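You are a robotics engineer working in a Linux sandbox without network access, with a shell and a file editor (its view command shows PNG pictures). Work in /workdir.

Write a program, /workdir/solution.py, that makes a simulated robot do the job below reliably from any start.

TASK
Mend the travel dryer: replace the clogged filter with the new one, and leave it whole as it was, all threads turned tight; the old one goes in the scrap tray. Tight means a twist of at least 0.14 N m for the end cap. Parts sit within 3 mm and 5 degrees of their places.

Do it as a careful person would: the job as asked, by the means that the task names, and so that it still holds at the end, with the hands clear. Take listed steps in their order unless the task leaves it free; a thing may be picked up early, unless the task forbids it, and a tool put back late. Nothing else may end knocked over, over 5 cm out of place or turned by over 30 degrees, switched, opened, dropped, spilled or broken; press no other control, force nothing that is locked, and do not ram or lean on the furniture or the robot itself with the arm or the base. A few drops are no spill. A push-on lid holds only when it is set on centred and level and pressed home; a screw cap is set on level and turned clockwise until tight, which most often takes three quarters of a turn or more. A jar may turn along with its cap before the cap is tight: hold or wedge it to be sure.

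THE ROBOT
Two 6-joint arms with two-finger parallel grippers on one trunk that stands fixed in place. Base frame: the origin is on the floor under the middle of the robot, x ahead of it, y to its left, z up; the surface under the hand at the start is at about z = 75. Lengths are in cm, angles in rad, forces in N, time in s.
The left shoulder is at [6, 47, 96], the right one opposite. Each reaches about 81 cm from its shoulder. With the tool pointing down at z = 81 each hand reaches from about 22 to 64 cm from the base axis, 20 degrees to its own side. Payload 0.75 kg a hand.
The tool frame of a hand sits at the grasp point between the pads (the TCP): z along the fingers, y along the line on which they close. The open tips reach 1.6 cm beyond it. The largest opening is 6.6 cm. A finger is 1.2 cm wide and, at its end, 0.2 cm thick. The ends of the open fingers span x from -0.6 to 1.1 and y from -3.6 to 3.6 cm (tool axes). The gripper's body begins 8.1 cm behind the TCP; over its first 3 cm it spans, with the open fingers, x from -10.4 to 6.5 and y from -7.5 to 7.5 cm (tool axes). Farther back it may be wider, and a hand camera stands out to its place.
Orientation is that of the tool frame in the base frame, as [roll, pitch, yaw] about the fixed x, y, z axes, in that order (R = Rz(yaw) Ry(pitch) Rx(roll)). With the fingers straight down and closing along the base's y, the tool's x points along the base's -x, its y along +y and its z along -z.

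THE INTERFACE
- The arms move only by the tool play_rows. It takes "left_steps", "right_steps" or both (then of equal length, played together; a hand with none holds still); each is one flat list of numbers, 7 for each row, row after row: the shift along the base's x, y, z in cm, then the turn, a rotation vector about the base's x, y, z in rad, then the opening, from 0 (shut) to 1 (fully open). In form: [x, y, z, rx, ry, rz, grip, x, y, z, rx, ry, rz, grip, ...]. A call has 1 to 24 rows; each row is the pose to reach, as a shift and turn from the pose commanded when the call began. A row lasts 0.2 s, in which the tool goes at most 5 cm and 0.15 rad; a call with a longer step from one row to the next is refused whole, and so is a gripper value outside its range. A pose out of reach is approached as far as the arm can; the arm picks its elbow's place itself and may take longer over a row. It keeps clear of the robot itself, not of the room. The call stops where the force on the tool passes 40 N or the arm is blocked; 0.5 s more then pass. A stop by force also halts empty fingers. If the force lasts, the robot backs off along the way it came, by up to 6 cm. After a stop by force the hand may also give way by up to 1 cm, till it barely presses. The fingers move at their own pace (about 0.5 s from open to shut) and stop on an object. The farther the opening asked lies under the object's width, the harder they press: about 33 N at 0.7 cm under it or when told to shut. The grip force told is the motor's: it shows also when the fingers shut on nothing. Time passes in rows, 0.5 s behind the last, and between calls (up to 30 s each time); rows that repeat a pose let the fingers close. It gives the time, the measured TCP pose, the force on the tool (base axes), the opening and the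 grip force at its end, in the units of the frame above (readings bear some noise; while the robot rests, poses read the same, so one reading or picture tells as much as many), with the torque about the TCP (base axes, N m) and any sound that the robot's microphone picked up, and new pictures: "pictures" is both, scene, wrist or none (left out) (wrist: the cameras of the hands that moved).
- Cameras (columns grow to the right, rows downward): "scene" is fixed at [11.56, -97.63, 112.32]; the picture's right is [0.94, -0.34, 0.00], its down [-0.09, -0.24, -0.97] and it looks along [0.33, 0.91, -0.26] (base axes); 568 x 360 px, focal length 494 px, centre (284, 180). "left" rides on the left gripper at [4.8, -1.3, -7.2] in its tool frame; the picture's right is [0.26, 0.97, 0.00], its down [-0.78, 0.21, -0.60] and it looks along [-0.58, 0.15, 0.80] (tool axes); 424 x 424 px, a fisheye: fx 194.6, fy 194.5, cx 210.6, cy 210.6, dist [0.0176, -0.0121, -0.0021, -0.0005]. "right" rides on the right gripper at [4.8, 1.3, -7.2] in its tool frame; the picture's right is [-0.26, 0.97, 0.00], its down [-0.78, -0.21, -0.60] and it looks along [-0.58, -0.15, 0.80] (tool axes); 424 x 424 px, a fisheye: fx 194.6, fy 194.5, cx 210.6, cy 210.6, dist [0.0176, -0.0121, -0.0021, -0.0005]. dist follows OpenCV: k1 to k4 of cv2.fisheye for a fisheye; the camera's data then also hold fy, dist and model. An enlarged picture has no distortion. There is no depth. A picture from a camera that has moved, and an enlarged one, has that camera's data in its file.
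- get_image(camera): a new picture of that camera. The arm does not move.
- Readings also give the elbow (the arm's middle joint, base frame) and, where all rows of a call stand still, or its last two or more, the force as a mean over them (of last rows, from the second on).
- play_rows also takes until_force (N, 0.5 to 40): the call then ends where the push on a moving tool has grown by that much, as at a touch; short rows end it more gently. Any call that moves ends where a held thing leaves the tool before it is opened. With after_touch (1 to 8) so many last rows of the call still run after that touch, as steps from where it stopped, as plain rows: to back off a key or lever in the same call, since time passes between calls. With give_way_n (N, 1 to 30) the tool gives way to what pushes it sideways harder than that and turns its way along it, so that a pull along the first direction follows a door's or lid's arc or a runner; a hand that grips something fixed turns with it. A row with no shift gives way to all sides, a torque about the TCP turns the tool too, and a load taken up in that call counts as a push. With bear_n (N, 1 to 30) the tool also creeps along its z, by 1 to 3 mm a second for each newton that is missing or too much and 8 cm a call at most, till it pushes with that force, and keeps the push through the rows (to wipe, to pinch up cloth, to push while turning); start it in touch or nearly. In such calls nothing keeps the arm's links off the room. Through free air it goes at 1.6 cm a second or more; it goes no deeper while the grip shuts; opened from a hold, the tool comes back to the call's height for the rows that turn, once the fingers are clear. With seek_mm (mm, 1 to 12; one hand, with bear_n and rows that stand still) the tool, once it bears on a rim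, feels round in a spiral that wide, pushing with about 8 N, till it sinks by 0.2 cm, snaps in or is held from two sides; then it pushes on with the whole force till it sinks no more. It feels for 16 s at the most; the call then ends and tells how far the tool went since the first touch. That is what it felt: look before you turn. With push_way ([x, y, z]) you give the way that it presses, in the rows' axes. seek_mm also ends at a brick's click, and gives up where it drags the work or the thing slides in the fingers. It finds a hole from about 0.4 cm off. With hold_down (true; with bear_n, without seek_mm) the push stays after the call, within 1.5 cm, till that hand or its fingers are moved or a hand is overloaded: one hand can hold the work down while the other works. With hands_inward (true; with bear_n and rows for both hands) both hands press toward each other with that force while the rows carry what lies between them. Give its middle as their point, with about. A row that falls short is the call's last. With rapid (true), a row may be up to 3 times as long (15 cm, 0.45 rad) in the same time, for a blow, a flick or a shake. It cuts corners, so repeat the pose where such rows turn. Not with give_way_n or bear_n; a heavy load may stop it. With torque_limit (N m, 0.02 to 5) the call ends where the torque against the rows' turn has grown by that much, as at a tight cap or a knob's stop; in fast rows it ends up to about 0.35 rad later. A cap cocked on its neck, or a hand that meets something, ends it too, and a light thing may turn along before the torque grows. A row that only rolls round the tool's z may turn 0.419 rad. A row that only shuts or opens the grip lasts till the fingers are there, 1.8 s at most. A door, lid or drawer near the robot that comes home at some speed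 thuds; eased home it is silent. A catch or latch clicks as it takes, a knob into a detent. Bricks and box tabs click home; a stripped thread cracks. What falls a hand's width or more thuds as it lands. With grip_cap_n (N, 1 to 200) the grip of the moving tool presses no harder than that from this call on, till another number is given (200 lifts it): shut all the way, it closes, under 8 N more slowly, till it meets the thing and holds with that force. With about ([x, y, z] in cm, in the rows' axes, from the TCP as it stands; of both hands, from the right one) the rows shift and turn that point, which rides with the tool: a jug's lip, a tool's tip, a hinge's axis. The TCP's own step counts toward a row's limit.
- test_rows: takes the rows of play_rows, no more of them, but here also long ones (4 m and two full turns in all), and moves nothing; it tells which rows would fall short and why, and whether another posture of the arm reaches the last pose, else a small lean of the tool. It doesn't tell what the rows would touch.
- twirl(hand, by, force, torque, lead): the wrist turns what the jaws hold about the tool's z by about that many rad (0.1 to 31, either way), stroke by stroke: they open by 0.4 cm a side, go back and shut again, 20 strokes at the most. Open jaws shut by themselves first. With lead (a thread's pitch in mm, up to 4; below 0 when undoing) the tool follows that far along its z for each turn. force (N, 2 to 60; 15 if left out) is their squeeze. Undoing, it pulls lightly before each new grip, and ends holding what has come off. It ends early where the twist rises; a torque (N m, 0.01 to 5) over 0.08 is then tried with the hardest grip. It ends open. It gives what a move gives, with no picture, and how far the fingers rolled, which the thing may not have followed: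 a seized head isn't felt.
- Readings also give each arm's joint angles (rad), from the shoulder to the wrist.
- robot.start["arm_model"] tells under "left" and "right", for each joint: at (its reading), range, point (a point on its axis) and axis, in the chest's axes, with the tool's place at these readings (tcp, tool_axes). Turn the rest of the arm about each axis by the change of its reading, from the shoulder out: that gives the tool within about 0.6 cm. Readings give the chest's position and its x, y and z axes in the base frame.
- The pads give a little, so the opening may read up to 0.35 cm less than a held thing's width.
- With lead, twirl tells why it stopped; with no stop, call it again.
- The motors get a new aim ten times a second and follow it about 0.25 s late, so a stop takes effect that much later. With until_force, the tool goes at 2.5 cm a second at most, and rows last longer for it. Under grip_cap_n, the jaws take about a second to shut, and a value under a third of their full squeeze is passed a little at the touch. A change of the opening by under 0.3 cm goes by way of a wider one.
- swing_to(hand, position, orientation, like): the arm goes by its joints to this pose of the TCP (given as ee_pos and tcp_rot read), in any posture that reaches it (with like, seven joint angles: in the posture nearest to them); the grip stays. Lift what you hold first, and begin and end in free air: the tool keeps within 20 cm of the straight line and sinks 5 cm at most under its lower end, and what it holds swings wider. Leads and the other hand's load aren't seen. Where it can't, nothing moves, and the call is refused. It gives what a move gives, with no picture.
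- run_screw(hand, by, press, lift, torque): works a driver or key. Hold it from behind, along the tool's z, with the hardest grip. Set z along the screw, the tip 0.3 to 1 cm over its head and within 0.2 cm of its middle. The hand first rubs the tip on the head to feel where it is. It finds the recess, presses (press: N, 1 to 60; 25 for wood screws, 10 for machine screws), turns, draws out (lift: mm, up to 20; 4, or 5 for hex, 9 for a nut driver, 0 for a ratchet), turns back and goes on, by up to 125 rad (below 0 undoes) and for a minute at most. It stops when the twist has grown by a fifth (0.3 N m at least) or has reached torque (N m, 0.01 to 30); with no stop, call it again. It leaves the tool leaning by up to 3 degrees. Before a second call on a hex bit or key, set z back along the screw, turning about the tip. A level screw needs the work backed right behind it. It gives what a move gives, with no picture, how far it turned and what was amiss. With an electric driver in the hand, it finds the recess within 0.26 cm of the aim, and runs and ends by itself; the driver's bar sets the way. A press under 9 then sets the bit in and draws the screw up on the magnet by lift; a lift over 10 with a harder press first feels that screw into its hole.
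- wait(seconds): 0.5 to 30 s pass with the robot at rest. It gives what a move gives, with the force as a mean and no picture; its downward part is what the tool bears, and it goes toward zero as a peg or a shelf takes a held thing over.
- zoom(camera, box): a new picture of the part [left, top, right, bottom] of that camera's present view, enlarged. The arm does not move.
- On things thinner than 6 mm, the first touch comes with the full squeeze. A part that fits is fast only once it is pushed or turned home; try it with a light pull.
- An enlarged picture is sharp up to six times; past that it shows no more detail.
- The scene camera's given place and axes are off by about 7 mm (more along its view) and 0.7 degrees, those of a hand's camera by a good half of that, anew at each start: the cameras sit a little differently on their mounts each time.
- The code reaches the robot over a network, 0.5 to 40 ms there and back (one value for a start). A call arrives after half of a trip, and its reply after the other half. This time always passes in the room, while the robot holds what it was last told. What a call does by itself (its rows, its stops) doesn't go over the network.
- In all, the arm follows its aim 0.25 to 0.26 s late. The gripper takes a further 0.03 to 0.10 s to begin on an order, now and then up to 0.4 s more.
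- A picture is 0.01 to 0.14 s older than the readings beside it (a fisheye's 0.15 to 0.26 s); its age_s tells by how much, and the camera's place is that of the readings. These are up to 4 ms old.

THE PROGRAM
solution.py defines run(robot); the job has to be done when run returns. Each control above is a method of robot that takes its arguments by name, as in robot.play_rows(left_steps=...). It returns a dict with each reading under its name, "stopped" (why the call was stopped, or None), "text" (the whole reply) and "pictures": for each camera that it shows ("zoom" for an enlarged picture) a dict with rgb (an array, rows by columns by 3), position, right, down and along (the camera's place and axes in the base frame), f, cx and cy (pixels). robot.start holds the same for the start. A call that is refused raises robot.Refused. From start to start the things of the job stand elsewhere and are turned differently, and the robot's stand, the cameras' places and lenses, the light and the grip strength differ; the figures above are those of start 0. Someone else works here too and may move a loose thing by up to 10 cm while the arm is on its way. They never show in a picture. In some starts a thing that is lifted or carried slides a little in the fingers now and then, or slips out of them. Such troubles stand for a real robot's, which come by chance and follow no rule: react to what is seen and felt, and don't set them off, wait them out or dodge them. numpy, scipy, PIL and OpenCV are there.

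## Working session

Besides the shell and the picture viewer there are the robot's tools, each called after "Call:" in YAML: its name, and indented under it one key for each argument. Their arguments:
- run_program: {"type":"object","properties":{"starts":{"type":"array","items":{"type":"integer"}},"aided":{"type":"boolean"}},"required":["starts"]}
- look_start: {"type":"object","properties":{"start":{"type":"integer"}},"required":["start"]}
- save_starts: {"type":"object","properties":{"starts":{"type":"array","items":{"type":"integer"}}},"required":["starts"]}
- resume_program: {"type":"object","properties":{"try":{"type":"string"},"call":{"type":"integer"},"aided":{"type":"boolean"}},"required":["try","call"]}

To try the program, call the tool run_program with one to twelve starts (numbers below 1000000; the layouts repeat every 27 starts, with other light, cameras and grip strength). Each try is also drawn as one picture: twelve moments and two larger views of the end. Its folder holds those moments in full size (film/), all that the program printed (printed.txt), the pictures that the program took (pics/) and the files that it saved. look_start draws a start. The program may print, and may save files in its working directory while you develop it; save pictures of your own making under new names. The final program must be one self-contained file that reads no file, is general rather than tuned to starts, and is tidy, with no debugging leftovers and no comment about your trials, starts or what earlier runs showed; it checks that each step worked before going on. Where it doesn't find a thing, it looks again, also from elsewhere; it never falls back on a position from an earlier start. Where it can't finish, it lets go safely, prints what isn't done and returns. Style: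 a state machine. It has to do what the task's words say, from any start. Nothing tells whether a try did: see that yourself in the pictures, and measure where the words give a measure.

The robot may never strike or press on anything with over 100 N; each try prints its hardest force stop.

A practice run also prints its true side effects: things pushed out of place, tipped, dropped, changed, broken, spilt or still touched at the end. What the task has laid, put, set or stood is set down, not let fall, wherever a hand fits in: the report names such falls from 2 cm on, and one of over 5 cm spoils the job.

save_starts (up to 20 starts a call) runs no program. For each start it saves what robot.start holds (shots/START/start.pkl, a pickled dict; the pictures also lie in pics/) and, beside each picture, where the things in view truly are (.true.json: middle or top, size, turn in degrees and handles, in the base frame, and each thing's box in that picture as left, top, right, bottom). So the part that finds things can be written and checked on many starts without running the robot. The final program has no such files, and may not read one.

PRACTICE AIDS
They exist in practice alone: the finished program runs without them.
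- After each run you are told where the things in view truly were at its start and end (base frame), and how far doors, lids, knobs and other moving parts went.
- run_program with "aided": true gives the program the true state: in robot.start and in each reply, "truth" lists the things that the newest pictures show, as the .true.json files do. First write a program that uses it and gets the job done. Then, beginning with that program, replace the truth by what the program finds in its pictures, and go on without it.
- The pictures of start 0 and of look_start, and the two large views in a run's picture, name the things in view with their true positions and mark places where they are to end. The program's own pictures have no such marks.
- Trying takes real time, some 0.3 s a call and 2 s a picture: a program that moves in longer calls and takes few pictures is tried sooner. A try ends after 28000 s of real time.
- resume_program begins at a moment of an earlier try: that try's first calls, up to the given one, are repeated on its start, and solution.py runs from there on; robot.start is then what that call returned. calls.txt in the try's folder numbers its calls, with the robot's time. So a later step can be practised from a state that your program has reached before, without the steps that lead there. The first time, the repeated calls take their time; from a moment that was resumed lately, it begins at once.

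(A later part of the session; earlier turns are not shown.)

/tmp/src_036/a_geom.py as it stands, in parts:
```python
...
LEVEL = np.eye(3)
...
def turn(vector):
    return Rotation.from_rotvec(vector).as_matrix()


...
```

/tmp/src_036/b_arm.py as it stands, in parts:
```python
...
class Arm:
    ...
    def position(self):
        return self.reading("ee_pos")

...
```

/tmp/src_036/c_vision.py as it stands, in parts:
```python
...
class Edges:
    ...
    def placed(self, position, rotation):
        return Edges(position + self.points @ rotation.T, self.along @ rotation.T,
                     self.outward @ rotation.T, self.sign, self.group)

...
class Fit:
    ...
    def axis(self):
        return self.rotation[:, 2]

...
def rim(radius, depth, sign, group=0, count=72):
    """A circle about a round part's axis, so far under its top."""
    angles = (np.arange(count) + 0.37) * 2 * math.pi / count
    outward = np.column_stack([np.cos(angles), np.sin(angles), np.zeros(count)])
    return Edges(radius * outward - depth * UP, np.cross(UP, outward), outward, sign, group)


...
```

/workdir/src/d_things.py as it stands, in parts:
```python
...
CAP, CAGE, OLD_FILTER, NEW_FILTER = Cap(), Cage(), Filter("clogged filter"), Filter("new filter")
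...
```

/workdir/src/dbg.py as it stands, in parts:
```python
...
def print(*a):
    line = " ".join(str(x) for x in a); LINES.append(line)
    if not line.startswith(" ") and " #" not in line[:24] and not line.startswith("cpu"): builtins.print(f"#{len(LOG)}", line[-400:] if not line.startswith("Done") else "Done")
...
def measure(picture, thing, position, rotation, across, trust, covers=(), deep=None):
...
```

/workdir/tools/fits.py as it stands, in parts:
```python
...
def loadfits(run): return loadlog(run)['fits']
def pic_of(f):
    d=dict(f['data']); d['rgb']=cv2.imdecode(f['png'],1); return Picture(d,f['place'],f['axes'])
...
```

```bash
cd /workdir && cat src/i_*.py src/dbg.py; cat tools/fits.py
```

```text
class Job(Worker):
    """The state machine. Each state does one step, checks it, and names the next."""

    MOST_TROUBLES = 8
    MISHAPS = (Trouble, ValueError, cv2.error)

    def __init__(self, robot):
        super().__init__(robot)
        self.emptied = self.scrapped = self.mended = False
        self.strokes = 0

    def prepare(self):
        self.calibrate(self.right)
        self.rest(self.right)
        self.calibrate(self.left)
        return self.take_stock

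    def take_stock(self):
        """Looks how far the dryer is taken apart, and goes on from there."""
        self.find_dryer()
        if self.left.load:
            self.park()
        if self.right.load:
            return self.scrap_old_filter
        if self.mended:
            return self.finish
        if not self.emptied and NEW_FILTER not in self.on_table:
            self.find_part(self.left, NEW_FILTER)
        topmost, fit = self.topmost()
        askew = fit.lean > 6 or fit.position[2] > self.neck_height + topmost.seat + 1.0
        if askew and self.strokes and topmost is not BORE:
            filter_in_use = NEW_FILTER if self.emptied else OLD_FILTER
            self.reseat(filter_in_use if topmost is SEATED_FILTER else topmost, topmost, fit)
        if self.emptied or topmost is BORE:
            return {BORE: self.insert_new_filter, SEATED_FILTER: self.put_cage_back,
                    CAGE: self.put_cap_back, CAP: self.tighten_cap}[topmost]
        return {CAP: self.unscrew_cap, CAGE: self.remove_cage, SEATED_FILTER: self.remove_old_filter}[topmost]

    def unscrew_cap(self):
        hand = self.left
        self.hold()
        top, _ = self.over_dryer(hand, CAP)
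        if not self.strokes:
            self.note_neck(top - CAP.seat * UP)
        for _ in range(6):
            self.take_cap(top, -self.STROKE)
            self.strokes += 1
            if self.strokes <= 2:
                self.turn_cap(2 * self.STROKE)
            elif self.strokes > 3 and self.cap_comes_off() or self.draw_cap():
                self.lift_off(hand, CAGE)
                hand.roll_to(0.9)
                self.park()
                return self.put_cap_back if self.emptied else self.remove_cage
            top = hand.load_pose()[0]
            hand.let_go()
        raise Trouble("the end cap does not come off")

    def remove_cage(self):
        hand = self.left
        self.hold()
        self.grip_on_dryer(hand, CAGE, CAGE)
        self.note_neck(hand.neck)
        self.lift_off(hand, SEATED_FILTER)
        self.park()
        return self.remove_old_filter

    def remove_old_filter(self):
        hand = self.right
        self.rest(self.left)
        self.release()
        self.find_tray()
        hand.neck = self.left.neck
        self.grip_on_dryer(hand, OLD_FILTER, SEATED_FILTER)
        self.lift_off(hand, BORE)
        return self.scrap_old_filter

    def scrap_old_filter(self):
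        hand = self.right
        self.travel(hand, *hand.pose_for_load(self.tray + 9.0 * UP, self.setting_rotation(hand, self.tray)))
        if not self.see_tray(hand.eye.look()):
            self.find_tray()
        top = self.on_table[OLD_FILTER] = self.set_down(hand, self.tray)
        stands = hand.see(OLD_FILTER, top)
        hand.move(hand.position + 8.0 * UP, within=1.0)
        if not (stands and self.see_tray(hand.eye.look()) and apart(top, self.tray) < 3.2):
            raise Trouble("the clogged filter does not stand in the tray")
        self.scrapped = True
        self.rest(hand)
        return self.finish if self.mended else self.insert_new_filter

    def fetch_old_filter(self):
        """Picks up the clogged filter where it has come to stand beside the tray."""
        self.find_tray()
        self.find_part(self.right, OLD_FILTER)
        self.scrapped = apart(self.on_table[OLD_FILTER], self.tray) < 5.0
        if self.scrapped:
            return self.finish
        self.lift_from_table(self.right, OLD_FILTER)
        return self.scrap_old_filter

    def insert_new_filter(self):
        self.hold()
        if self.topmost()[0] is not BORE:
            raise Trouble("the dryer's neck is not empty")
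        self.emptied = True
        self.lift_from_table(self.left, NEW_FILTER)
        self.put_on_dryer()
        self.left.let_go()
        if not self.sits_right(SEATED_FILTER):
            raise Trouble("the new filter does not sit right")
        return self.put_cage_back

    def put_cage_back(self):
        self.lift_from_table(self.left, CAGE)
        self.put_on_dryer()
        self.left.let_go()
        if not self.sits_right(CAGE):
            raise Trouble("the mesh cage does not sit right")
        return self.put_cap_back

    def put_cap_back(self):
        self.lift_from_table(self.left, CAP)
        self.put_on_dryer()
        return self.tighten_cap

    def tighten_cap(self):
        hand = self.left
        self.hold()
        top = None if hand.load else self.over_dryer(hand, CAP)[0]
        for _ in range(6):
            if not hand.load:
                self.take_cap(top, self.STROKE)
            stopped = not self.turn_cap(-hand.angles[5] - self.STROKE, torque_limit=self.TIGHT)
            tight, top = stopped and self.cap_is_tight(), hand.load_pose()[0]
            hand.let_go()
            if tight:
                hand.roll_to(0.9)
                self.mended = self.sits_right(CAP)
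                return self.finish if self.mended else self.unscrew_cap
        raise Trouble("the end cap does not get tight")

    def finish(self):
        self.rest(self.left)
        self.release()
        self.rest(self.right)
        return None if self.scrapped else self.fetch_old_filter

    def recover(self):
        """Takes the hands away from the work; a part that is in its place on the dryer stays there."""
        for hand in (self.left, self.right):
            if hand is self.right and self.way_back:
                self.release()
            elif not hand.load:
                hand.set_opening(FULL_OPENING)
            elif hand.load_is_home():
                hand.let_go()
            hand.glide(hand.position + 5.0 * UP, hand.rotation, pace=0.8)
            self.rest(hand)
        return self.take_stock

    def give_up(self):
        """Sets down what the hands hold and takes them clear."""
        steps = [self.park] if self.left.load else []
        steps += [self.scrap_old_filter] if self.right.load else []
        for step in steps + [self.recover]:
            try:
                step()
            except self.MISHAPS as trouble:
                print("Trouble:", trouble)

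    def work(self):
        state, troubles = self.prepare, 0
        while state and troubles < self.MOST_TROUBLES:
            try:
                state = state()
            except self.MISHAPS as trouble:
                print("Trouble:", trouble)
                state, troubles = self.recover, troubles + 1
        if state:
            self.give_up()
        goals = (("take out the clogged filter", self.emptied or self.scrapped),
                 ("put it in the scrap tray", self.scrapped),
                 ("put in the new filter and the mesh cage, and turn the end cap tight", self.mended),
                 ("take the hands clear", state is None))
        print("Not done:" if state else "Done:", "; ".join(goal for goal, done in goals if not (state and done)))


def run(robot):
    Job(robot).work()




import pickle, traceback, time as _time
np.set_printoptions(precision=2, suppress=True, linewidth=200)
LOG, FITS, LINKS, REAL = [], [], [], []
_call = Link.call
import builtins
LINES = []
def print(*a):
    line = " ".join(str(x) for x in a); LINES.append(line)
    if not line.startswith(" ") and " #" not in line[:24] and not line.startswith("cpu"): builtins.print(f"#{len(LOG)}", line[-400:] if not line.startswith("Done") else "Done")
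def _said(reply):
    return " | ".join(l for l in reply["text"].split("\n") if l and not l.startswith(("left_", "right_", "chest", "time", "left joints", "right joints")))
def _logged(self, control, **kw):
    if not LINKS: LINKS.append(self)
    t0 = _time.time(); out = _call(self, control, **kw); REAL.append((control, _time.time() - t0, self.readings["time"]))
    LOG.append((len(LOG) + 1, control, kw, {k: v for k, v in self.readings.items() if k not in ("pictures", "arm_model")}))
    opts = {k: v for k, v in kw.items() if not k.endswith("_steps")}
    if control == "swing_to" or (control == "play_rows" and (opts or out["stopped"] or "sound" in out["text"] or "microphone" in out["text"])):
        s = kw.get("hand") or ("left" if "left_steps" in kw else "right"); r = self.readings
        print(f"    #{len(LOG)} t={r['time']:.0f} {s[0]} {opts if control == 'play_rows' else control} p={np.array(r[s + '_ee_pos'])} F={r[s + '_force']} T={r[s + '_torque']} w={r[s + '_gripper_width']} gf={r[s + '_gripper_force']} j6={r[s + '_joint angles'][6]} {_said(out)[:330]}")
    return out
Link.call = _logged
def truth(name):
    for t in LINKS[0].readings.get("truth", []):
        if t["name"] == name and "centre" in t: return t
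_measure = measure
def measure(picture, thing, position, rotation, across, trust, covers=(), deep=None):
    fit = _measure(picture, thing, position, rotation, across, trust, covers, deep)
    t = truth({"dryer": "cordless travel dryer", "empty neck": "cordless travel dryer", "dryer's neck": "cordless travel dryer", "filter in the neck": "new filter"}.get(thing.name, thing.name))
    extra = f"true {t['centre']} y{t['yaw']:.0f} t{t['tilt']}" if t else ""
    print(f"  #{len(LOG)} see {thing.name}: {fit.position} d={fit.position - position} tilt={np.degrees(fit.axis[:2]).round(1)} share={fit.share:.2f}" + (f" yaw={math.degrees(bearing(fit.rotation[:, 0])):.0f}" if thing is DRYER else ""), extra)
    ok, jpg = cv2.imencode(".png", np.asarray(picture.data["rgb"], np.uint8))
    FITS.append(dict(n=len(LOG), png=jpg, data={k: v for k, v in picture.data.items() if k != "rgb"}, place=picture.place, axes=picture.axes, thing=thing.name,
                     args=(position, rotation, across, trust, list(covers), deep), fit=(fit.position, fit.rotation, fit.share), truth=t))
    return fit
def _trace(cls, name, show=None):
    f = getattr(cls, name)
    def g(self, *a, **k):
        print(f"{name} #{len(LOG)} t={LINKS[0].readings['time'] if LINKS else 0:.0f}", *[getattr(x, "name", getattr(x, "side", "")) for x in a if hasattr(x, "name") or hasattr(x, "side")])
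        if show is None and isinstance(self, Job): STATES.append((len(LOG), name, _snapshot(self)))
        return f(self, *a, **k)
    g.__name__ = name; g.__doc__ = f.__doc__
    setattr(cls, name, g)
STATES = []
def _plain(v):
    if isinstance(v, Thing): return ("thing", v.name)
    if isinstance(v, dict): return {_plain(k): _plain(x) for k, x in v.items()}
    if isinstance(v, list): return [_plain(x) for x in v]
    return v
def _back(v):
    if isinstance(v, tuple) and len(v) == 2 and isinstance(v[0], str) and v[0] == "thing": return {t.name: t for t in (CAP, CAGE, OLD_FILTER, NEW_FILTER, BORE, SEATED_FILTER)}[v[1]]
    if isinstance(v, dict): return {_back(k): _back(x) for k, x in v.items()}
    if isinstance(v, list): return [_back(x) for x in v]
    return v
def _snapshot(job):
    pick = lambda o, skip: _plain({k: v for k, v in vars(o).items() if k not in skip and not callable(v)})
    return copy.deepcopy(dict(job=pick(job, ("link", "left", "right")), **{h.side: (pick(h, ("link", "eye")), h.eye.place, h.eye.axes) for h in (job.left, job.right)}))
for _n in ("prepare", "take_stock", "unscrew_cap", "remove_cage", "remove_old_filter", "recover", "scrap_old_filter", "fetch_old_filter", "insert_new_filter", "put_cage_back", "put_cap_back", "tighten_cap", "finish"): _trace(Job, _n)
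for _n in ("lift_off", "hold", "release", "park", "take_cap", "find_dryer", "find_part", "find_tray", "put_on_dryer", "reseat", "topmost"): _trace(Job, _n, 1)
_level = Hand.level_by
def _level_by(self, fit, gain=1.0):
    out = _level(self, fit, gain)
    if gain == 1: print("    lean", self.side, np.degrees(turn_vector(self.correction)).round(1), out)
    return out
Hand.level_by = _level_by
_cal = Eye.calibrate
def _calibrate(self):
    ok = _cal(self); print("  calibrate", self.arm.side, ok, self.place); return ok
Eye.calibrate = _calibrate
_check = Hand.check_load
def _check_load(self, *a):
    ok = _check(self, *a); print("    load", ok, self.load_position, np.degrees(self.load_rotation[:2, 2]).round(1), self.opening); return ok
Hand.check_load = _check_load
_neck = Job.foot_from_neck
def _look_at_neck(self, *a, **k):
    out = _neck(self, *a, **k); print("    off", out, np.degrees(self.left.load_pose()[1][:2, 2]).round(1), "F", self.left.reading("force")); return out
Job.foot_from_neck = _look_at_neck
Job.MOST_TROUBLES = 4
Job.MISHAPS = (Trouble,)
_play = Arm.play
def _played(self, rows, **o):
    out = _play(self, rows, **o)
    if len(rows) == 2 and rows[0][5] == -0.015: print("    twist", self.reading("torque"), self.angles[5])
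    return out
Arm.play = _played
RESUME = None
def run(robot):
    try:
        if RESUME:
            folder, state = RESUME; d = pickle.load(open(f"/workdir/runs/{folder}/log.pkl", "rb"))
            now = dict(robot.start); robot.start = d["start"]; job = Job(robot); job.link.readings.update(now); LINKS.append(job.link)
            snap = [s for n, name, s in d["states"] if name == state][0]; vars(job).update(_back(snap["job"]))
            for h in (job.left, job.right): vars(h).update(_back(snap[h.side][0])); h.eye.place, h.eye.axes = snap[h.side][1:]
            experiment(job, state)
        else:
            Job(robot).work()
    except Exception:
        print(traceback.format_exc()[-900:])
    print("cpu", round(_time.process_time()), "calls", len(LOG))
    open("debug.txt", "w").write("\n".join(LINES))
    pickle.dump(dict(log=LOG, fits=FITS, real=REAL, states=STATES, start=robot.start), open("log.pkl", "wb"))
def experiment(job, state):
    state = getattr(job, state)
    while state: state = state()
#!/usr/bin/env python3
"""fits.py cols size run:n[.k] ... [-r] [-f]: draws logged fits (call number n, k-th fit of it; default the best); -r raw; -f refit"""
exec(open('/workdir/tools/dev.py').read())
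THINGS={t.name:t for t in globals().values() if isinstance(t,Thing)}
_L={}
def loadlog(run):
    if run not in _L: _L[run]=pickle.load(open(sorted(glob.glob(f'/workdir/runs/{run}/log.pkl') or glob.glob(f'/workdir/runs/{run}*/log.pkl'))[0],'rb'))
    return _L[run]
def loadfits(run): return loadlog(run)['fits']
def pic_of(f):
    d=dict(f['data']); d['rgb']=cv2.imdecode(f['png'],1); return Picture(d,f['place'],f['axes'])
def pick(spec):
    run,n=spec.split(':'); run=run.replace('s','_start') if '_' not in run else run
    near=min((f['n'] for f in loadfits(run)),key=lambda m:abs(m-int(n.split('.')[0])))
    fs=[f for f in loadfits(run) if f['n']==near]
    return fs[int(n.split('.')[1])] if '.' in n else max(fs,key=lambda f:f['fit'][2])
if __name__=='__main__':
    a=sys.argv[1:]; raw='-r' in a; refit='-f' in a; a=[x for x in a if x[0]!='-']
    cols=int(a[0]); size=int(a[1]); ims=[]; lab=[]
    for spec in a[2:]:
        f=pick(spec); p=pic_of(f); th=THINGS[f['thing']]; pos,rot,sh=f['fit']
        if refit:
            r=measure(p,th,*f['args']); pos,rot,sh=r.position,r.rotation,r.share
        e=uncovered(p,th.edges(p,pos,rot),*f['args'][4])
        ims.append(draw(p,[] if raw else [e],size/p.rgb.shape[1])); lab.append(f"{spec} {f['thing']} {sh:.2f} {np.degrees(rot[:2,2]).round(1)}")
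    sheet(ims,cols,labels=lab)
```

```bash
cd /workdir && ls runs | tail -30 && grep -n "see \|topmost\|Trouble\|^[a-z]" runs/041_start47731/debug.txt | sed -n 1,200p | cut -c1-150 | awk 'NR>45' | head -120; cat tools/dev.py
```

```text
035_start6
036_start114346
036_start168786
036_start211332
036_start240435
036_start374201
036_start454034
036_start52850
036_start674413
036_start798044
036_start838329
036_start865954
036_start879340
037_start798044
038_start798044
039_start879340
040_start168786
040_start374201
041_start183591
041_start407501
041_start42195
041_start473974
041_start47731
041_start564400
041_start56828
041_start6440
041_start692454
041_start768460
041_start790791
041_start960737
61:  #100 see mesh cage: [36.54  9.06 94.36] d=[-0.49  0.33  0.87] tilt=[-4.3 -2.2] share=0.46 
62:  #101 see mesh cage: [33.35 10.79 94.28] d=[-0.35  0.04  0.79] tilt=[-19.9   4.1] share=0.35 
63:Trouble: the mesh cage is not where it was
64:recover #101 t=175
65:release #104 t=184
67:take_stock #110 t=197
68:find_dryer #110 t=197
69:  #113 see dryer: [36.51  9.85 92.71] d=[1.51 0.85 0.91] tilt=[-1.1 -0.7] share=0.58 yaw=-101 
70:  #113 see dryer: [36.69  9.46 91.32] d=[ 0.95  0.59 -0.48] tilt=[-2.9 -1.8] share=0.58 yaw=-102 
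71:topmost #113 t=199
72:  #116 see mesh cage: [35.54  9.65 92.74] d=[ 0.27  0.03 -0.75] tilt=[ 1.5 -0.6] share=0.33 
73:  #117 see mesh cage: [36.41  9.22 94.21] d=[-0.78  0.26  0.72] tilt=[-3.5 -2.2] share=0.41 
74:  #118 see empty neck: [35.28  9.61 93.01] d=[-0.44 -0.2   1.42] tilt=[7.3 2.1] share=0.36 
75:  #119 see empty neck: [36.14  9.   94.97] d=[-1.34  0.25  3.38] tilt=[  5.3 -14.9] share=0.74 
76:  #120 see empty neck: [36.14  9.   94.94] d=[-2.32 -0.9   3.35] tilt=[  5.2 -14.9] share=0.71 
77:  #121 see filter in the neck: [35.04  9.56 94.47] d=[-0.23 -0.07  1.27] tilt=[-7.6 -6. ] share=0.45 
78:  #122 see filter in the neck: [35.91  8.9  95.25] d=[-0.86  0.02  2.06] tilt=[  0.1 -15.1] share=0.37 
79:  #123 see filter in the neck: [36.26  9.17 95.11] d=[-1.35 -0.63  1.92] tilt=[ 5.9 -9.2] share=0.31 
80:  #126 see mesh cage: [34.15 10.67 93.56] d=[ 0.05 -0.04  0.07] tilt=[-2.7 -3.7] share=0.35 
81:  #127 see mesh cage: [35.55 10.05 93.45] d=[-0.31  0.18 -0.04] tilt=[ 2.8 -0.7] share=0.36 
82:  #128 see mesh cage: [36.66  9.01 94.3 ] d=[-0.28  0.13  0.81] tilt=[-3.5  2.1] share=0.52 
83:  #129 see empty neck: [35.79  9.93 93.29] d=[-0.19  0.12  1.7 ] tilt=[5.1 0.8] share=0.35 
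84:  #130 see empty neck: [36.53  8.99 94.96] d=[-0.42  1.13  3.37] tilt=[  4.7 -14.8] share=0.55 
85:  #131 see empty neck: [34.03 10.91 92.69] d=[-0.53  0.39  1.09] tilt=[ 5.6 -8.8] share=0.25 
86:  #132 see filter in the neck: [36.35  9.71 92.67] d=[ 0.75 -0.25 -0.52] tilt=[-4.3  5.1] share=0.39 
87:  #133 see filter in the neck: [34.01 10.79 94.7 ] d=[-0.51  0.25  1.5 ] tilt=[13.7  5.2] share=0.36 
88:  #134 see filter in the neck: [36.3   9.   94.87] d=[-0.05  0.54  1.68] tilt=[-3.  -6.3] share=0.41 
89:  #137 see mesh cage: [35.27  9.45 94.44] d=[ 0.25  0.08 -0.55] tilt=[-1.2  0. ] share=0.36 
90:  #138 see mesh cage: [36.29  9.1  94.23] d=[-0.14  0.14 -0.76] tilt=[-4.7 -5.4] share=0.52 
91:  #139 see mesh cage: [36.49  7.46 96.42] d=[-0.53  0.25  1.43] tilt=[ 3. -1.] share=0.15 
92:  #140 see filter in the neck: [34.98  9.54 94.85] d=[-0.04 -0.    0.16] tilt=[-7.9 -6.3] share=0.45 
93:  #141 see filter in the neck: [35.7   8.96 95.94] d=[-0.57 -0.16  1.24] tilt=[  4.4 -14.8] share=0.76 
94:  #142 see filter in the neck: [37.4   6.66 95.77] d=[-0.37 -0.05  1.08] tilt=[5.7 3. ] share=0.20 
95:  #145 see mesh cage: [34.14 10.56 95.06] d=[ 0.04 -0.15 -1.43] tilt=[-3.3 -6. ] share=0.35 
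96:  #146 see mesh cage: [36.28  9.35 95.02] d=[ 0.76 -0.44 -1.48] tilt=[ 0.9 -2.1] share=0.48 
97:  #147 see filter in the neck: [35.98  9.36 96.18] d=[ 0.13 -0.19 -0.01] tilt=[-1.  -6.5] share=0.51 
98:  #148 see filter in the neck: [33.95 10.68 96.38] d=[-0.07  0.05  0.19] tilt=[3.2 1.5] share=0.45 
99:Trouble: the top of the dryer is not to be made out
100:recover #148 t=231
101:take_stock #154 t=247
102:find_dryer #154 t=247
103:  #157 see dryer: [36.59  9.74 92.67] d=[1.59 0.74 0.87] tilt=[-1.1 -0.7] share=0.58 yaw=-101 
104:  #157 see dryer: [36.73  9.39 91.26] d=[ 1.    0.52 -0.54] tilt=[-3.1 -1.6] share=0.60 yaw=-102 
105:topmost #157 t=249
106:  #160 see mesh cage: [35.55  9.62 92.73] d=[ 0.07  0.14 -0.76] tilt=[1.6 0. ] share=0.33 
107:  #161 see mesh cage: [36.26  9.12 94.42] d=[-0.81 -0.27  0.92] tilt=[-2.9 -3.3] share=0.48 
108:  #162 see empty neck: [35.32  9.57 92.99] d=[-0.37 -0.09  1.4 ] tilt=[7.1 1.5] share=0.38 
109:  #163 see empty neck: [36.18  8.95 94.96] d=[-1.25  0.25  3.37] tilt=[  5.3 -14.8] share=0.71 
110:  #164 see empty neck: [34.44  9.34 92.22] d=[ 0.06 -0.05  0.63] tilt=[-1.1 -1.9] share=0.18 
111:  #165 see filter in the neck: [35.1   9.5  94.42] d=[-0.21 -0.14  1.23] tilt=[-6.8 -6.8] share=0.46 
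112:  #166 see filter in the neck: [36.13  8.85 94.34] d=[-0.69  0.04  1.15] tilt=[-5.2 -1.7] share=0.35 
113:  #167 see filter in the neck: [34.41  9.38 92.62] d=[ 0.34 -0.01 -0.58] tilt=[-3.8  2.5] share=0.33 
114:  #170 see mesh cage: [34.15 10.58 93.38] d=[-0.17  0.02 -0.12] tilt=[1.2 0.3] share=0.39 
115:  #171 see mesh cage: [35.6  10.09 92.95] d=[-0.22  0.12 -0.55] tilt=[5.  1.6] share=0.38 
116:  #172 see mesh cage: [36.55  9.13 94.47] d=[-0.44  0.33  0.97] tilt=[-1.8 -3.2] share=0.47 
117:  #173 see empty neck: [36.33  9.69 92.18] d=[ 0.31 -0.05  0.59] tilt=[ 1.2 -3.5] share=0.38 
118:  #174 see empty neck: [34.03 10.8  92.81] d=[-0.58  0.44  1.21] tilt=[-0.8  0.3] share=0.18 
119:  #175 see empty neck: [36.5   8.97 94.99] d=[-0.59  1.09  3.4 ] tilt=[  4.7 -14.9] share=0.62 
120:  #176 see filter in the neck: [36.4  9.7 92.3] d=[ 0.74 -0.19 -0.89] tilt=[-5.3  3.8] share=0.41 
121:  #177 see filter in the neck: [33.95 10.67 94.74] d=[-0.45  0.2   1.55] tilt=[3.7 6.3] share=0.35 
122:  #178 see filter in the neck: [36.83  9.89 94.34] d=[-0.57  0.    1.14] tilt=[-2.3 -4. ] share=0.30 
123:  #181 see mesh cage: [36.06  9.18 94.93] d=[-0.18  0.04 -0.07] tilt=[ 1.4 -6.9] share=0.49 
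124:  #182 see mesh cage: [34.93  9.5  94.78] d=[ 0.45  0.2  -0.22] tilt=[ 0.8 -0.6] share=0.35 
125:  #183 see filter in the neck: [35.66  8.98 96.1 ] d=[-0.58 -0.08  1.41] tilt=[  2.  -13.5] share=0.68 
126:  #184 see filter in the neck: [35.06  9.54 94.85] d=[0.08 0.07 0.15] tilt=[-8.4 -6.1] share=0.40 
127:  #187 see mesh cage: [36.18  9.33 95.05] d=[ 0.61 -0.39 -1.44] tilt=[-2.2 -3.5] share=0.45 
128:  #188 see mesh cage: [34.05 10.44 95.65] d=[-0.02 -0.19 -0.84] tilt=[-10.6  -9.9] share=0.37 
129:  #189 see filter in the neck: [36.09  9.23 96.09] d=[ 0.27 -0.25 -0.11] tilt=[  2.3 -10.4] share=0.62 
130:reseat #189 t=279 clogged filter filter in the neck
131:  #192 see filter in the neck: [35.87  8.76 96.01] d=[-0.21 -0.47 -0.08] tilt=[  6.8 -16.9] share=0.61 
132:  #195 see filter in the neck: [36.06  8.75 95.49] d=[ 0.19 -0.01 -0.52] tilt=[  2.6 -15.8] share=0.80 
133:  #198 see filter in the neck: [35.86  8.66 95.32] d=[-0.2  -0.09 -0.17] tilt=[  2.9 -15.2] share=0.74 
134:  #201 see filter in the neck: [35.74  8.76 95.06] d=[-0.12  0.1  -0.26] tilt=[  4.1 -14.6] share=0.73 
135:  #204 see filter in the neck: [35.76  8.72 95.05] d=[ 0.02 -0.04 -0.01] tilt=[  4.1 -14.7] share=0.74 
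137:Trouble: the left hand did not get hold of the clogged filter
138:recover #205 t=305
139:take_stock #211 t=318
140:find_dryer #211 t=318
141:  #214 see dryer: [37.21 10.45 90.89] d=[ 1.21  0.45 -0.91] tilt=[-2.8 -2.3] share=0.65 yaw=-99 
142:  #214 see dryer: [37.21 10.45 90.89] d=[ 0.47  0.58 -0.91] tilt=[-2.9 -2.4] share=0.64 yaw=-98 
143:topmost #214 t=320
144:  #217 see mesh cage: [36.77 10.89 93.79] d=[0.14 0.02 0.3 ] tilt=[-0.7  0.2] share=0.85 
145:remove_cage #217 t=325
146:hold #217 t=325
148:  #220 see dryer: [32.95 11.57 91.99] d=[-3.82  0.68  0.39] tilt=[-0.3 -3.2] share=0.64 yaw=-98 
149:  #220 see dryer: [33.   12.55 91.68] d=[-4.5   1.83  0.08] tilt=[-0.1  0.4] share=0.76 yaw=-97 
150:  #220 see dryer: [33.01 12.56 91.68] d=[-3.01  1.61  0.08] tilt=[-0.1  0.4] share=0.75 yaw=-97 
152:  #223 see dryer: [33.43 12.74 92.12] d=[0.44 0.16 0.3 ] tilt=[-0.3 -1.1] share=0.73 yaw=-96 
153:  #223 see dryer: [33.4  12.27 92.18] d=[-0.33 -0.17  0.36] tilt=[-0.4 -2.3] share=0.48 yaw=-106 
154:  #223 see dryer: [33.43 12.71 92.12] d=[1.18 0.1  0.31] tilt=[-0.3 -1.3] share=0.52 yaw=-86 
155:  #223 see dryer: [33.39 12.28 92.2 ] d=[-1.19  0.16  0.39] tilt=[-0.7 -2.9] share=0.47 yaw=-112 
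156:  #223 see dryer: [31.33 12.58 92.09] d=[-0.03  0.08  0.28] tilt=[2.1 0.1] share=0.33 yaw=-77 
158:  #229 see mesh cage: [36.76 10.9  93.76] d=[ 0.16 -0.08  0.27] tilt=[-0.8  0.2] share=0.86 
160:  #231 see mesh cage: [36.76 10.91 93.8 ] d=[ 0.08 -0.    0.04] tilt=[-0.3 -0.1] share=0.75 
161:  #233 see mesh cage: [36.79 10.94 93.78] d=[ 0.03  0.03 -0.03] tilt=[0.8 0.1] share=0.83 
162:  #235 see mesh cage: [36.83 10.93 93.79] d=[ 0.04 -0.01  0.02] tilt=[0.7 0.2] share=0.83 
164:lift_off #236 t=365 left filter in the neck
165:  #238 see mesh cage: [36.73 11.05 96.89] d=[-0.08  0.02  0.01] tilt=[ 1.5 -0.7] share=0.91 
167:park #238 t=369
168:  #242 see mesh cage: [40.74 36.93 81.73] d=[-0.    0.    0.01] tilt=[-0.7  0.6] share=0.85 
171:remove_old_filter #246 t=384
172:release #247 t=387
174:find_tray #251 t=395
175:  #253 see scrap tray: [ 37.76 -14.54  75.77] d=[-0.16 -0.4   0.37] tilt=[-0.2  0.3] share=0.82 
176:  #256 see dryer: [37.02 12.68 91.74] d=[ 0.18  1.75 -0.15] tilt=[-1.6 -0.7] share=0.64 yaw=-100 
177:  #256 see dryer: [36.88 12.56 92.06] d=[-0.69  1.76  0.17] tilt=[-2.5 -0.3] share=0.65 yaw=-101 
178:  #257 see filter in the neck: [36.76 12.53 93.56] d=[-0.18 -0.03  0.07] tilt=[-3.3 -0.4] share=0.87 
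180:  #259 see filter in the neck: [36.51 12.55 93.62] d=[0.05 0.06 0.08] tilt=[-0.3  0. ] share=0.90 
181:  #261 see filter in the neck: [36.32 12.57 93.66] d=[-0.18  0.02  0.04] tilt=[ 0.2 -0.2] share=0.78 
183:lift_off #262 t=411 right empty neck
184:  #264 see clogged filter: [36.48 12.7  97.33] d=[0.08 0.13 0.02] tilt=[ 0.4 -0.7] share=0.91 
186:  #265 see empty neck: [36.59 12.79 91.68] d=[ 0.28  0.22 -0.38] tilt=[ 0.4 -0.4] share=0.85 
187:scrap_old_filter #265 t=415
188:  #267 see scrap tray: [ 34.45 -12.38  75.68] d=[-0.48 -0.16  0.28] tilt=[ 1.4 -0.4] share=0.85 
189:  #269 see clogged filter: [ 34.56 -12.5   83.  ] d=[-0.01  0.   -0.02] tilt=[-0.   0.1] share=0.88 
192:  #274 see clogged filter: [ 34.69 -12.38  78.18] d=[ 0.05 -0.1  -0.01] tilt=[ 3.7 -0.3] share=0.84 
193:  #276 see scrap tray: [ 34.67 -11.94  75.33] d=[-0.32  0.17 -0.07] tilt=[1.9 2.2] share=0.70 
194:insert_new_filter #277 t=437
195:hold #277 t=437
197:  #279 see dryer: [34.86 17.51 91.24] d=[-1.98  6.58 -0.65] tilt=[-10.7  -8.9] share=0.36 yaw=-98 
import glob, json, pickle, sys
for _f in sorted(glob.glob('/workdir/src/[a-z]_*.py')): exec(compile(open(_f).read(), _f, 'exec'), globals())
np.set_printoptions(precision=3, suppress=True, linewidth=200)
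def loadpic(f):
    d=json.load(open(f[:-4]+'.json')); d={k:(np.array(v) if isinstance(v,list) else v) for k,v in d.items()}
    d['rgb']=cv2.imread(f)[:,:,::-1].copy(); return d
def rpose(r,n): return np.array(r[n+'_ee_pos']),Rotation.from_euler('xyz',r[n+'_tcp_rot']).as_matrix()
def draw(pic, edges_list, scale=1, gamma=0.75):
    im=(255*(pic.rgb/255)**gamma).astype(np.uint8); im=cv2.resize(im,None,fx=scale,fy=scale,interpolation=cv2.INTER_CUBIC)
    for k,e in enumerate(edges_list):
        pts=e.points if hasattr(e,'points') else e
        for u in pic.project(pts):
            if np.abs(u).max()<3000: cv2.circle(im,tuple(int(v) for v in ((u+.5)*scale-.5)*16),14,[(255,0,0),(0,255,0),(255,255,0),(255,0,255)][k%4],-1,cv2.LINE_AA,4)
    return im
def sheet(ims, cols, out='/tmp/m.png', labels=None):
    h=max(i.shape[0] for i in ims); w=max(i.shape[1] for i in ims); rows=-(-len(ims)//cols)
    W=np.zeros((rows*h,cols*w,3),np.uint8)
    for k,i in enumerate(ims):
        y,x=k//cols*h,k%cols*w; W[y:y+i.shape[0],x:x+i.shape[1]]=i
        if labels: cv2.putText(W,str(labels[k]),(x+3,y+13),0,0.42,(255,255,0),1,cv2.LINE_AA)
    cv2.imwrite(out,W[:,:,::-1])
```

```bash
cd /workdir && python3 tools/fits.py 4 400 041s47731:117 041s47731:119 041s47731:141 041s47731:204 041s47731:128 041s47731:130 041s47731:195 041s47731:217
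```

```text
(no output)
```

View /tmp/m.png

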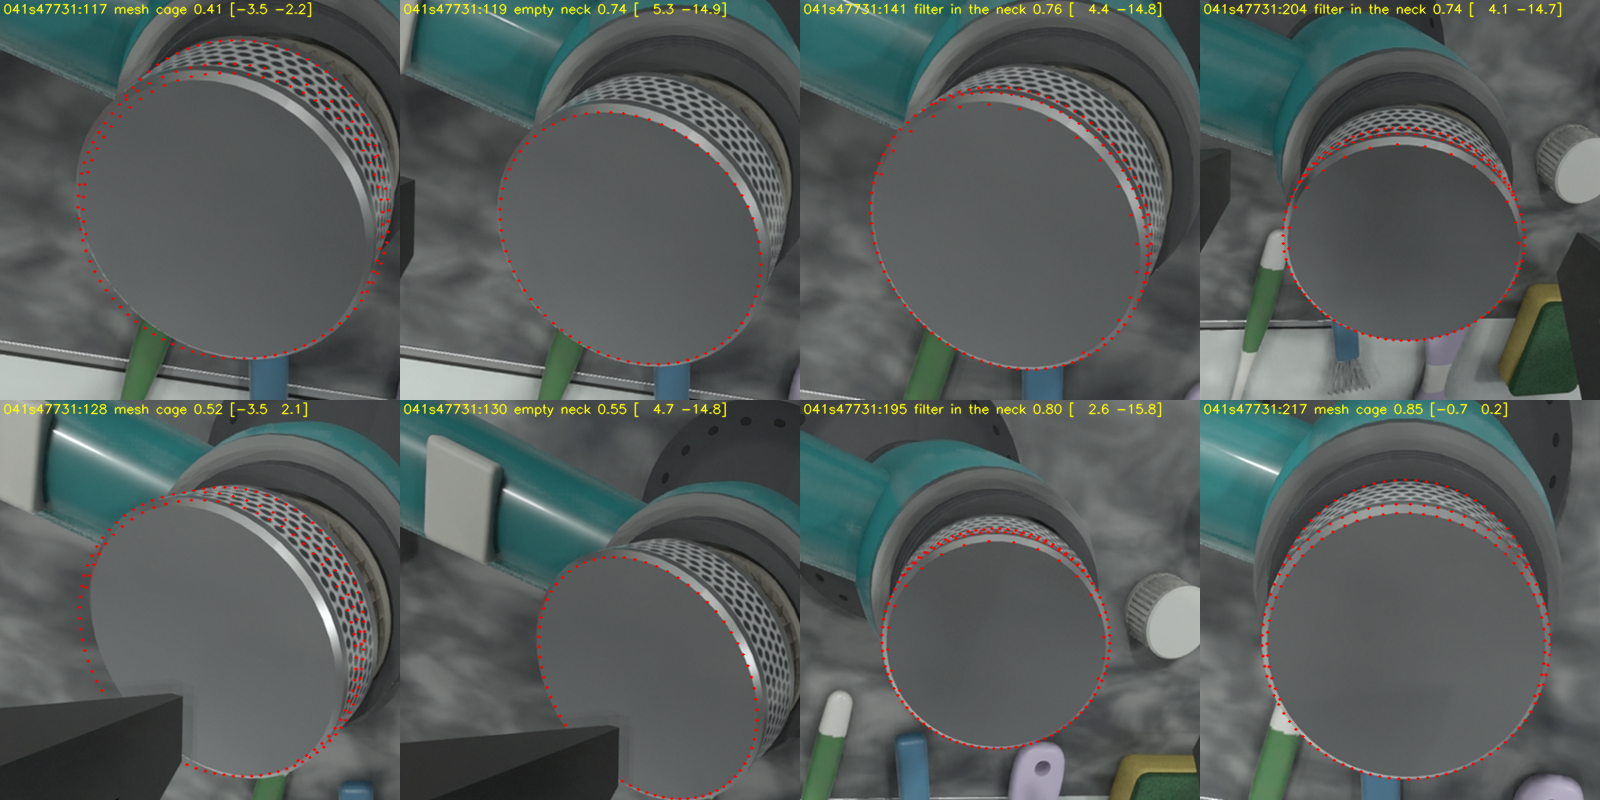

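```bash
cd /workdir && cat > /tmp/askew.py <<'E'
__name__='x'
exec(open('/workdir/tools/fits.py').read())
import time
fs=[f for f in loadfits('041_start47731') if 95<f['n']<190 and f['thing']=='mesh cage']
for f in fs:
    p=pic_of(f); pos,rot,across,trust,covers,deep=f['args']; out=[]
    t=time.time()
    for tip in ([0,0,0],[.25,0,0],[-.25,0,0],[0,.25,0],[0,-.25,0]):
        r=measure(p,CAGE,pos,turn(tip),0.9,(1,1,1,.15,.15,1e-4),covers,deep)
        out.append(r)
    b=max(out,key=lambda r:r.merit)
    print(f['n'],pos.round(1),'was %.2f'%f['fit'][2],[round(r.share,2) for r in out],'->',b.position.round(2),np.degrees(b.axis[:2]).round(1),'%.2f'%b.share,'%.1fs'%(time.time()-t))
E
python3 /tmp/askew.py
```

```text
96 [32.   9.4 93.5] was 0.40 [0.43, 0.38, 0.33, 0.32, 0.42] -> [32.09  9.35 93.58] [-2.5 -0.5] 0.43 5.3s
99 [36.   9.7 93.5] was 0.35 [0.45, 0.37, 0.37, 0.33, 0.47] -> [36.38  9.13 94.51] [ 1.  -0.7] 0.45 5.6s
100 [37.   8.7 93.5] was 0.46 [0.46, 0.54, 0.42, 0.35, 0.48] -> [36.7   8.81 94.38] [  0.6 -13.6] 0.54 5.5s
101 [33.7 10.8 93.5] was 0.35 [0.3, 0.33, 0.23, 0.27, 0.41] -> [33.39 10.83 94.37] [-17.9   6.2] 0.41 5.2s
116 [35.3  9.6 93.5] was 0.33 [0.36, 0.38, 0.41, 0.3, 0.37] -> [35.6   9.14 94.27] [ -3.4 -18.3] 0.38 4.8s
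117 [37.2  9.  93.5] was 0.41 [0.45, 0.56, 0.33, 0.37, 0.48] -> [36.17  9.03 94.52] [ -1.5 -15.8] 0.56 5.1s
126 [34.1 10.7 93.5] was 0.35 [0.4, 0.34, 0.37, 0.3, 0.39] -> [33.99 10.76 93.36] [-16.1   6.8] 0.39 5.3s
127 [35.9  9.9 93.5] was 0.36 [0.37, 0.39, 0.35, 0.32, 0.4] -> [36.66  9.21 93.45] [ -3.4 -10.8] 0.39 4.8s
128 [36.9  8.9 93.5] was 0.52 [0.52, 0.57, 0.39, 0.38, 0.5] -> [36.7   8.87 94.38] [  0.9 -12.8] 0.57 4.7s
137 [35.   9.4 95. ] was 0.36 [0.44, 0.5, 0.41, 0.38, 0.48] -> [35.88  9.03 94.89] [ -6.  -13.9] 0.50 4.8s
138 [36.4  9.  95. ] was 0.52 [0.52, 0.86, 0.35, 0.37, 0.46] -> [36.44  8.99 94.31] [  4.6 -14.7] 0.86 4.1s
139 [37.   7.2 95. ] was 0.15 [0.2, 0.15, 0.16, 0.13, 0.16] -> [36.01  8.22 95.88] [0.1 2.1] 0.20 5.7s
145 [34.1 10.7 96.5] was 0.35 [0.34, 0.33, 0.33, 0.32, 0.41] -> [34.04 10.71 94.96] [-13.3  10.1] 0.41 5.3s
146 [35.5  9.8 96.5] was 0.48 [0.41, 0.45, 0.35, 0.38, 0.39] -> [36.41  9.35 95.24] [10.3 -1.1] 0.38 5.0s
160 [35.5  9.5 93.5] was 0.33 [0.43, 0.36, 0.38, 0.36, 0.45] -> [36.25  9.05 93.99] [-10.4  -8.4] 0.45 5.0s
161 [37.1  9.4 93.5] was 0.48 [0.48, 0.56, 0.34, 0.33, 0.44] -> [36.59  9.   94.15] [  3.1 -14.8] 0.56 4.9s
170 [34.3 10.6 93.5] was 0.39 [0.3, 0.34, 0.37, 0.28, 0.37] -> [34.14 10.55 93.56] [-2.5 -4.5] 0.34 5.1s
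171 [35.8 10.  93.5] was 0.38 [0.46, 0.45, 0.29, 0.37, 0.34] -> [36.58  9.34 93.12] [-3.6 -3.2] 0.46 4.5s
172 [37.   8.8 93.5] was 0.47 [0.49, 0.57, 0.4, 0.38, 0.48] -> [36.65  8.87 94.39] [  0.8 -12.9] 0.57 4.3s
181 [36.2  9.1 95. ] was 0.49 [0.49, 0.64, 0.4, 0.35, 0.47] -> [36.34  9.01 94.44] [  1.3 -13.4] 0.64 4.1s
182 [34.5  9.3 95. ] was 0.35 [0.29, 0.42, 0.38, 0.28, 0.32] -> [35.61  9.14 94.54] [ -1.9 -18.1] 0.42 4.2s
187 [35.6  9.7 96.5] was 0.45 [0.46, 0.37, 0.37, 0.41, 0.44] -> [36.29  9.26 94.97] [ 0.9 -5.9] 0.46 4.4s
188 [34.1 10.6 96.5] was 0.37 [0.32, 0.3, 0.31, 0.32, 0.36] -> [34.08 10.52 95.  ] [-2.8 -3.4] 0.32 4.6s
```

```bash
cd /workdir && cat > /tmp/askew.py <<'E'
__name__='x'
exec(open('/workdir/tools/fits.py').read())
import time
class Ring(Thing):
    def __init__(s,r,sign): s.r=r; s.sign=sign
    def edges(s,picture,position,rotation): return rim(s.r,0,s.sign).placed(position,rotation)
fs=[f for f in loadfits('041_start47731') if 95<f['n']<190 and f['thing']=='mesh cage']
for f in fs:
    p=pic_of(f); pos,rot,across,trust,covers,deep=f['args']; out=[]
    t=time.time(); line=''
    for r,sign in ((2.3,1),(2.3,0),(2.35,0)):
        a=measure(p,Ring(r,sign),pos,LEVEL,1.2,(1,1,1,.15,.15,1e-4),covers,deep)
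        b=measure(p,CAGE,a.position,a.rotation,0.3,(1,1,1,.08,.08,1e-4),covers,0.6)
        line+=' | %.2f %.2f %s'%(a.share,b.share,np.degrees(b.axis[:2]).round(0))
    print(f['n'],pos.round(1),'was %.2f'%f['fit'][2],line,'%.1fs'%(time.time()-t))
E
python3 /tmp/askew.py
```

```text
96 [32.   9.4 93.5] was 0.40  | 0.61 0.47 [ -7. -11.] | 0.58 0.52 [-19.   7.] | 0.61 0.50 [-19.   7.] 4.3s
99 [36.   9.7 93.5] was 0.35  | 0.43 0.39 [-10.   2.] | 0.62 0.48 [-10.   2.] | 0.63 0.52 [-11.  -1.] 4.2s
100 [37.   8.7 93.5] was 0.46  | 0.57 0.86 [  4. -15.] | 0.85 0.86 [  4. -15.] | 0.85 0.85 [  4. -15.] 1.8s
101 [33.7 10.8 93.5] was 0.35  | 0.58 0.43 [1. 0.] | 0.60 0.39 [-13.  10.] | 0.57 0.43 [1. 0.] 4.2s
116 [35.3  9.6 93.5] was 0.33  | 0.43 0.36 [-11.  -6.] | 0.59 0.52 [-8. -3.] | 0.61 0.56 [-6. -1.] 4.2s
117 [37.2  9.  93.5] was 0.41  | 0.72 0.82 [  5. -15.] | 0.90 0.83 [  5. -15.] | 0.90 0.83 [  5. -15.] 1.9s
126 [34.1 10.7 93.5] was 0.35  | 0.60 0.35 [-12.  12.] | 0.53 0.36 [-12.   5.] | 0.61 0.36 [-21.   4.] 4.0s
127 [35.9  9.9 93.5] was 0.36  | 0.38 0.37 [-8.  0.] | 0.55 0.51 [-1. -6.] | 0.64 0.51 [ 3. -6.] 4.1s
128 [36.9  8.9 93.5] was 0.52  | 0.60 0.88 [  4. -15.] | 0.79 0.88 [  4. -15.] | 0.92 0.88 [  4. -15.] 1.6s
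137 [35.   9.4 95. ] was 0.36  | 0.46 0.34 [-10.  -7.] | 0.75 0.85 [  4. -15.] | 0.75 0.85 [  4. -15.] 2.6s
138 [36.4  9.  95. ] was 0.52  | 0.85 0.85 [  5. -15.] | 0.97 0.85 [  5. -15.] | 0.97 0.84 [  5. -15.] 1.5s
139 [37.   7.2 95. ] was 0.15  | 0.23 0.32 [ 1. 15.] | 0.28 0.21 [18.  9.] | 0.25 0.16 [18.  4.] 4.2s
145 [34.1 10.7 96.5] was 0.35  | 0.56 0.35 [-2.  3.] | 0.60 0.39 [-1.  0.] | 0.54 0.36 [-2. -5.] 4.0s
146 [35.5  9.8 96.5] was 0.48  | 0.50 0.40 [ 2. 23.] | 0.58 0.46 [-2. -5.] | 0.47 0.33 [ 4. 37.] 4.0s
160 [35.5  9.5 93.5] was 0.33  | 0.46 0.36 [-11.  -6.] | 0.55 0.54 [-8. -4.] | 0.48 0.51 [-6. -8.] 3.9s
161 [37.1  9.4 93.5] was 0.48  | 0.74 0.80 [  5. -15.] | 0.93 0.81 [  5. -15.] | 0.92 0.81 [  5. -15.] 1.8s
170 [34.3 10.6 93.5] was 0.39  | 0.53 0.35 [-3. -5.] | 0.61 0.37 [-14.  10.] | 0.51 0.40 [-15.   7.] 4.1s
171 [35.8 10.  93.5] was 0.38  | 0.40 0.32 [ 4. -1.] | 0.51 0.53 [ 3. -2.] | 0.62 0.44 [ 5. -8.] 4.1s
172 [37.   8.8 93.5] was 0.47  | 0.62 0.85 [  4. -15.] | 0.92 0.85 [  4. -15.] | 0.75 0.86 [  4. -15.] 2.1s
181 [36.2  9.1 95. ] was 0.49  | 0.82 0.87 [  5. -15.] | 0.99 0.87 [  5. -15.] | 0.99 0.87 [  5. -15.] 1.8s
182 [34.5  9.3 95. ] was 0.35  | 0.51 0.35 [-9. -7.] | 0.64 0.40 [-4. 20.] | 0.61 0.58 [-9. -7.] 4.1s
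187 [35.6  9.7 96.5] was 0.45  | 0.42 0.33 [-20. -12.] | 0.54 0.55 [ -4. -10.] | 0.60 0.51 [ 4. -9.] 4.1s
188 [34.1 10.6 96.5] was 0.37  | 0.56 0.36 [ 1. -0.] | 0.62 0.38 [2. 0.] | 0.56 0.35 [-0.  0.] 4.1s
```

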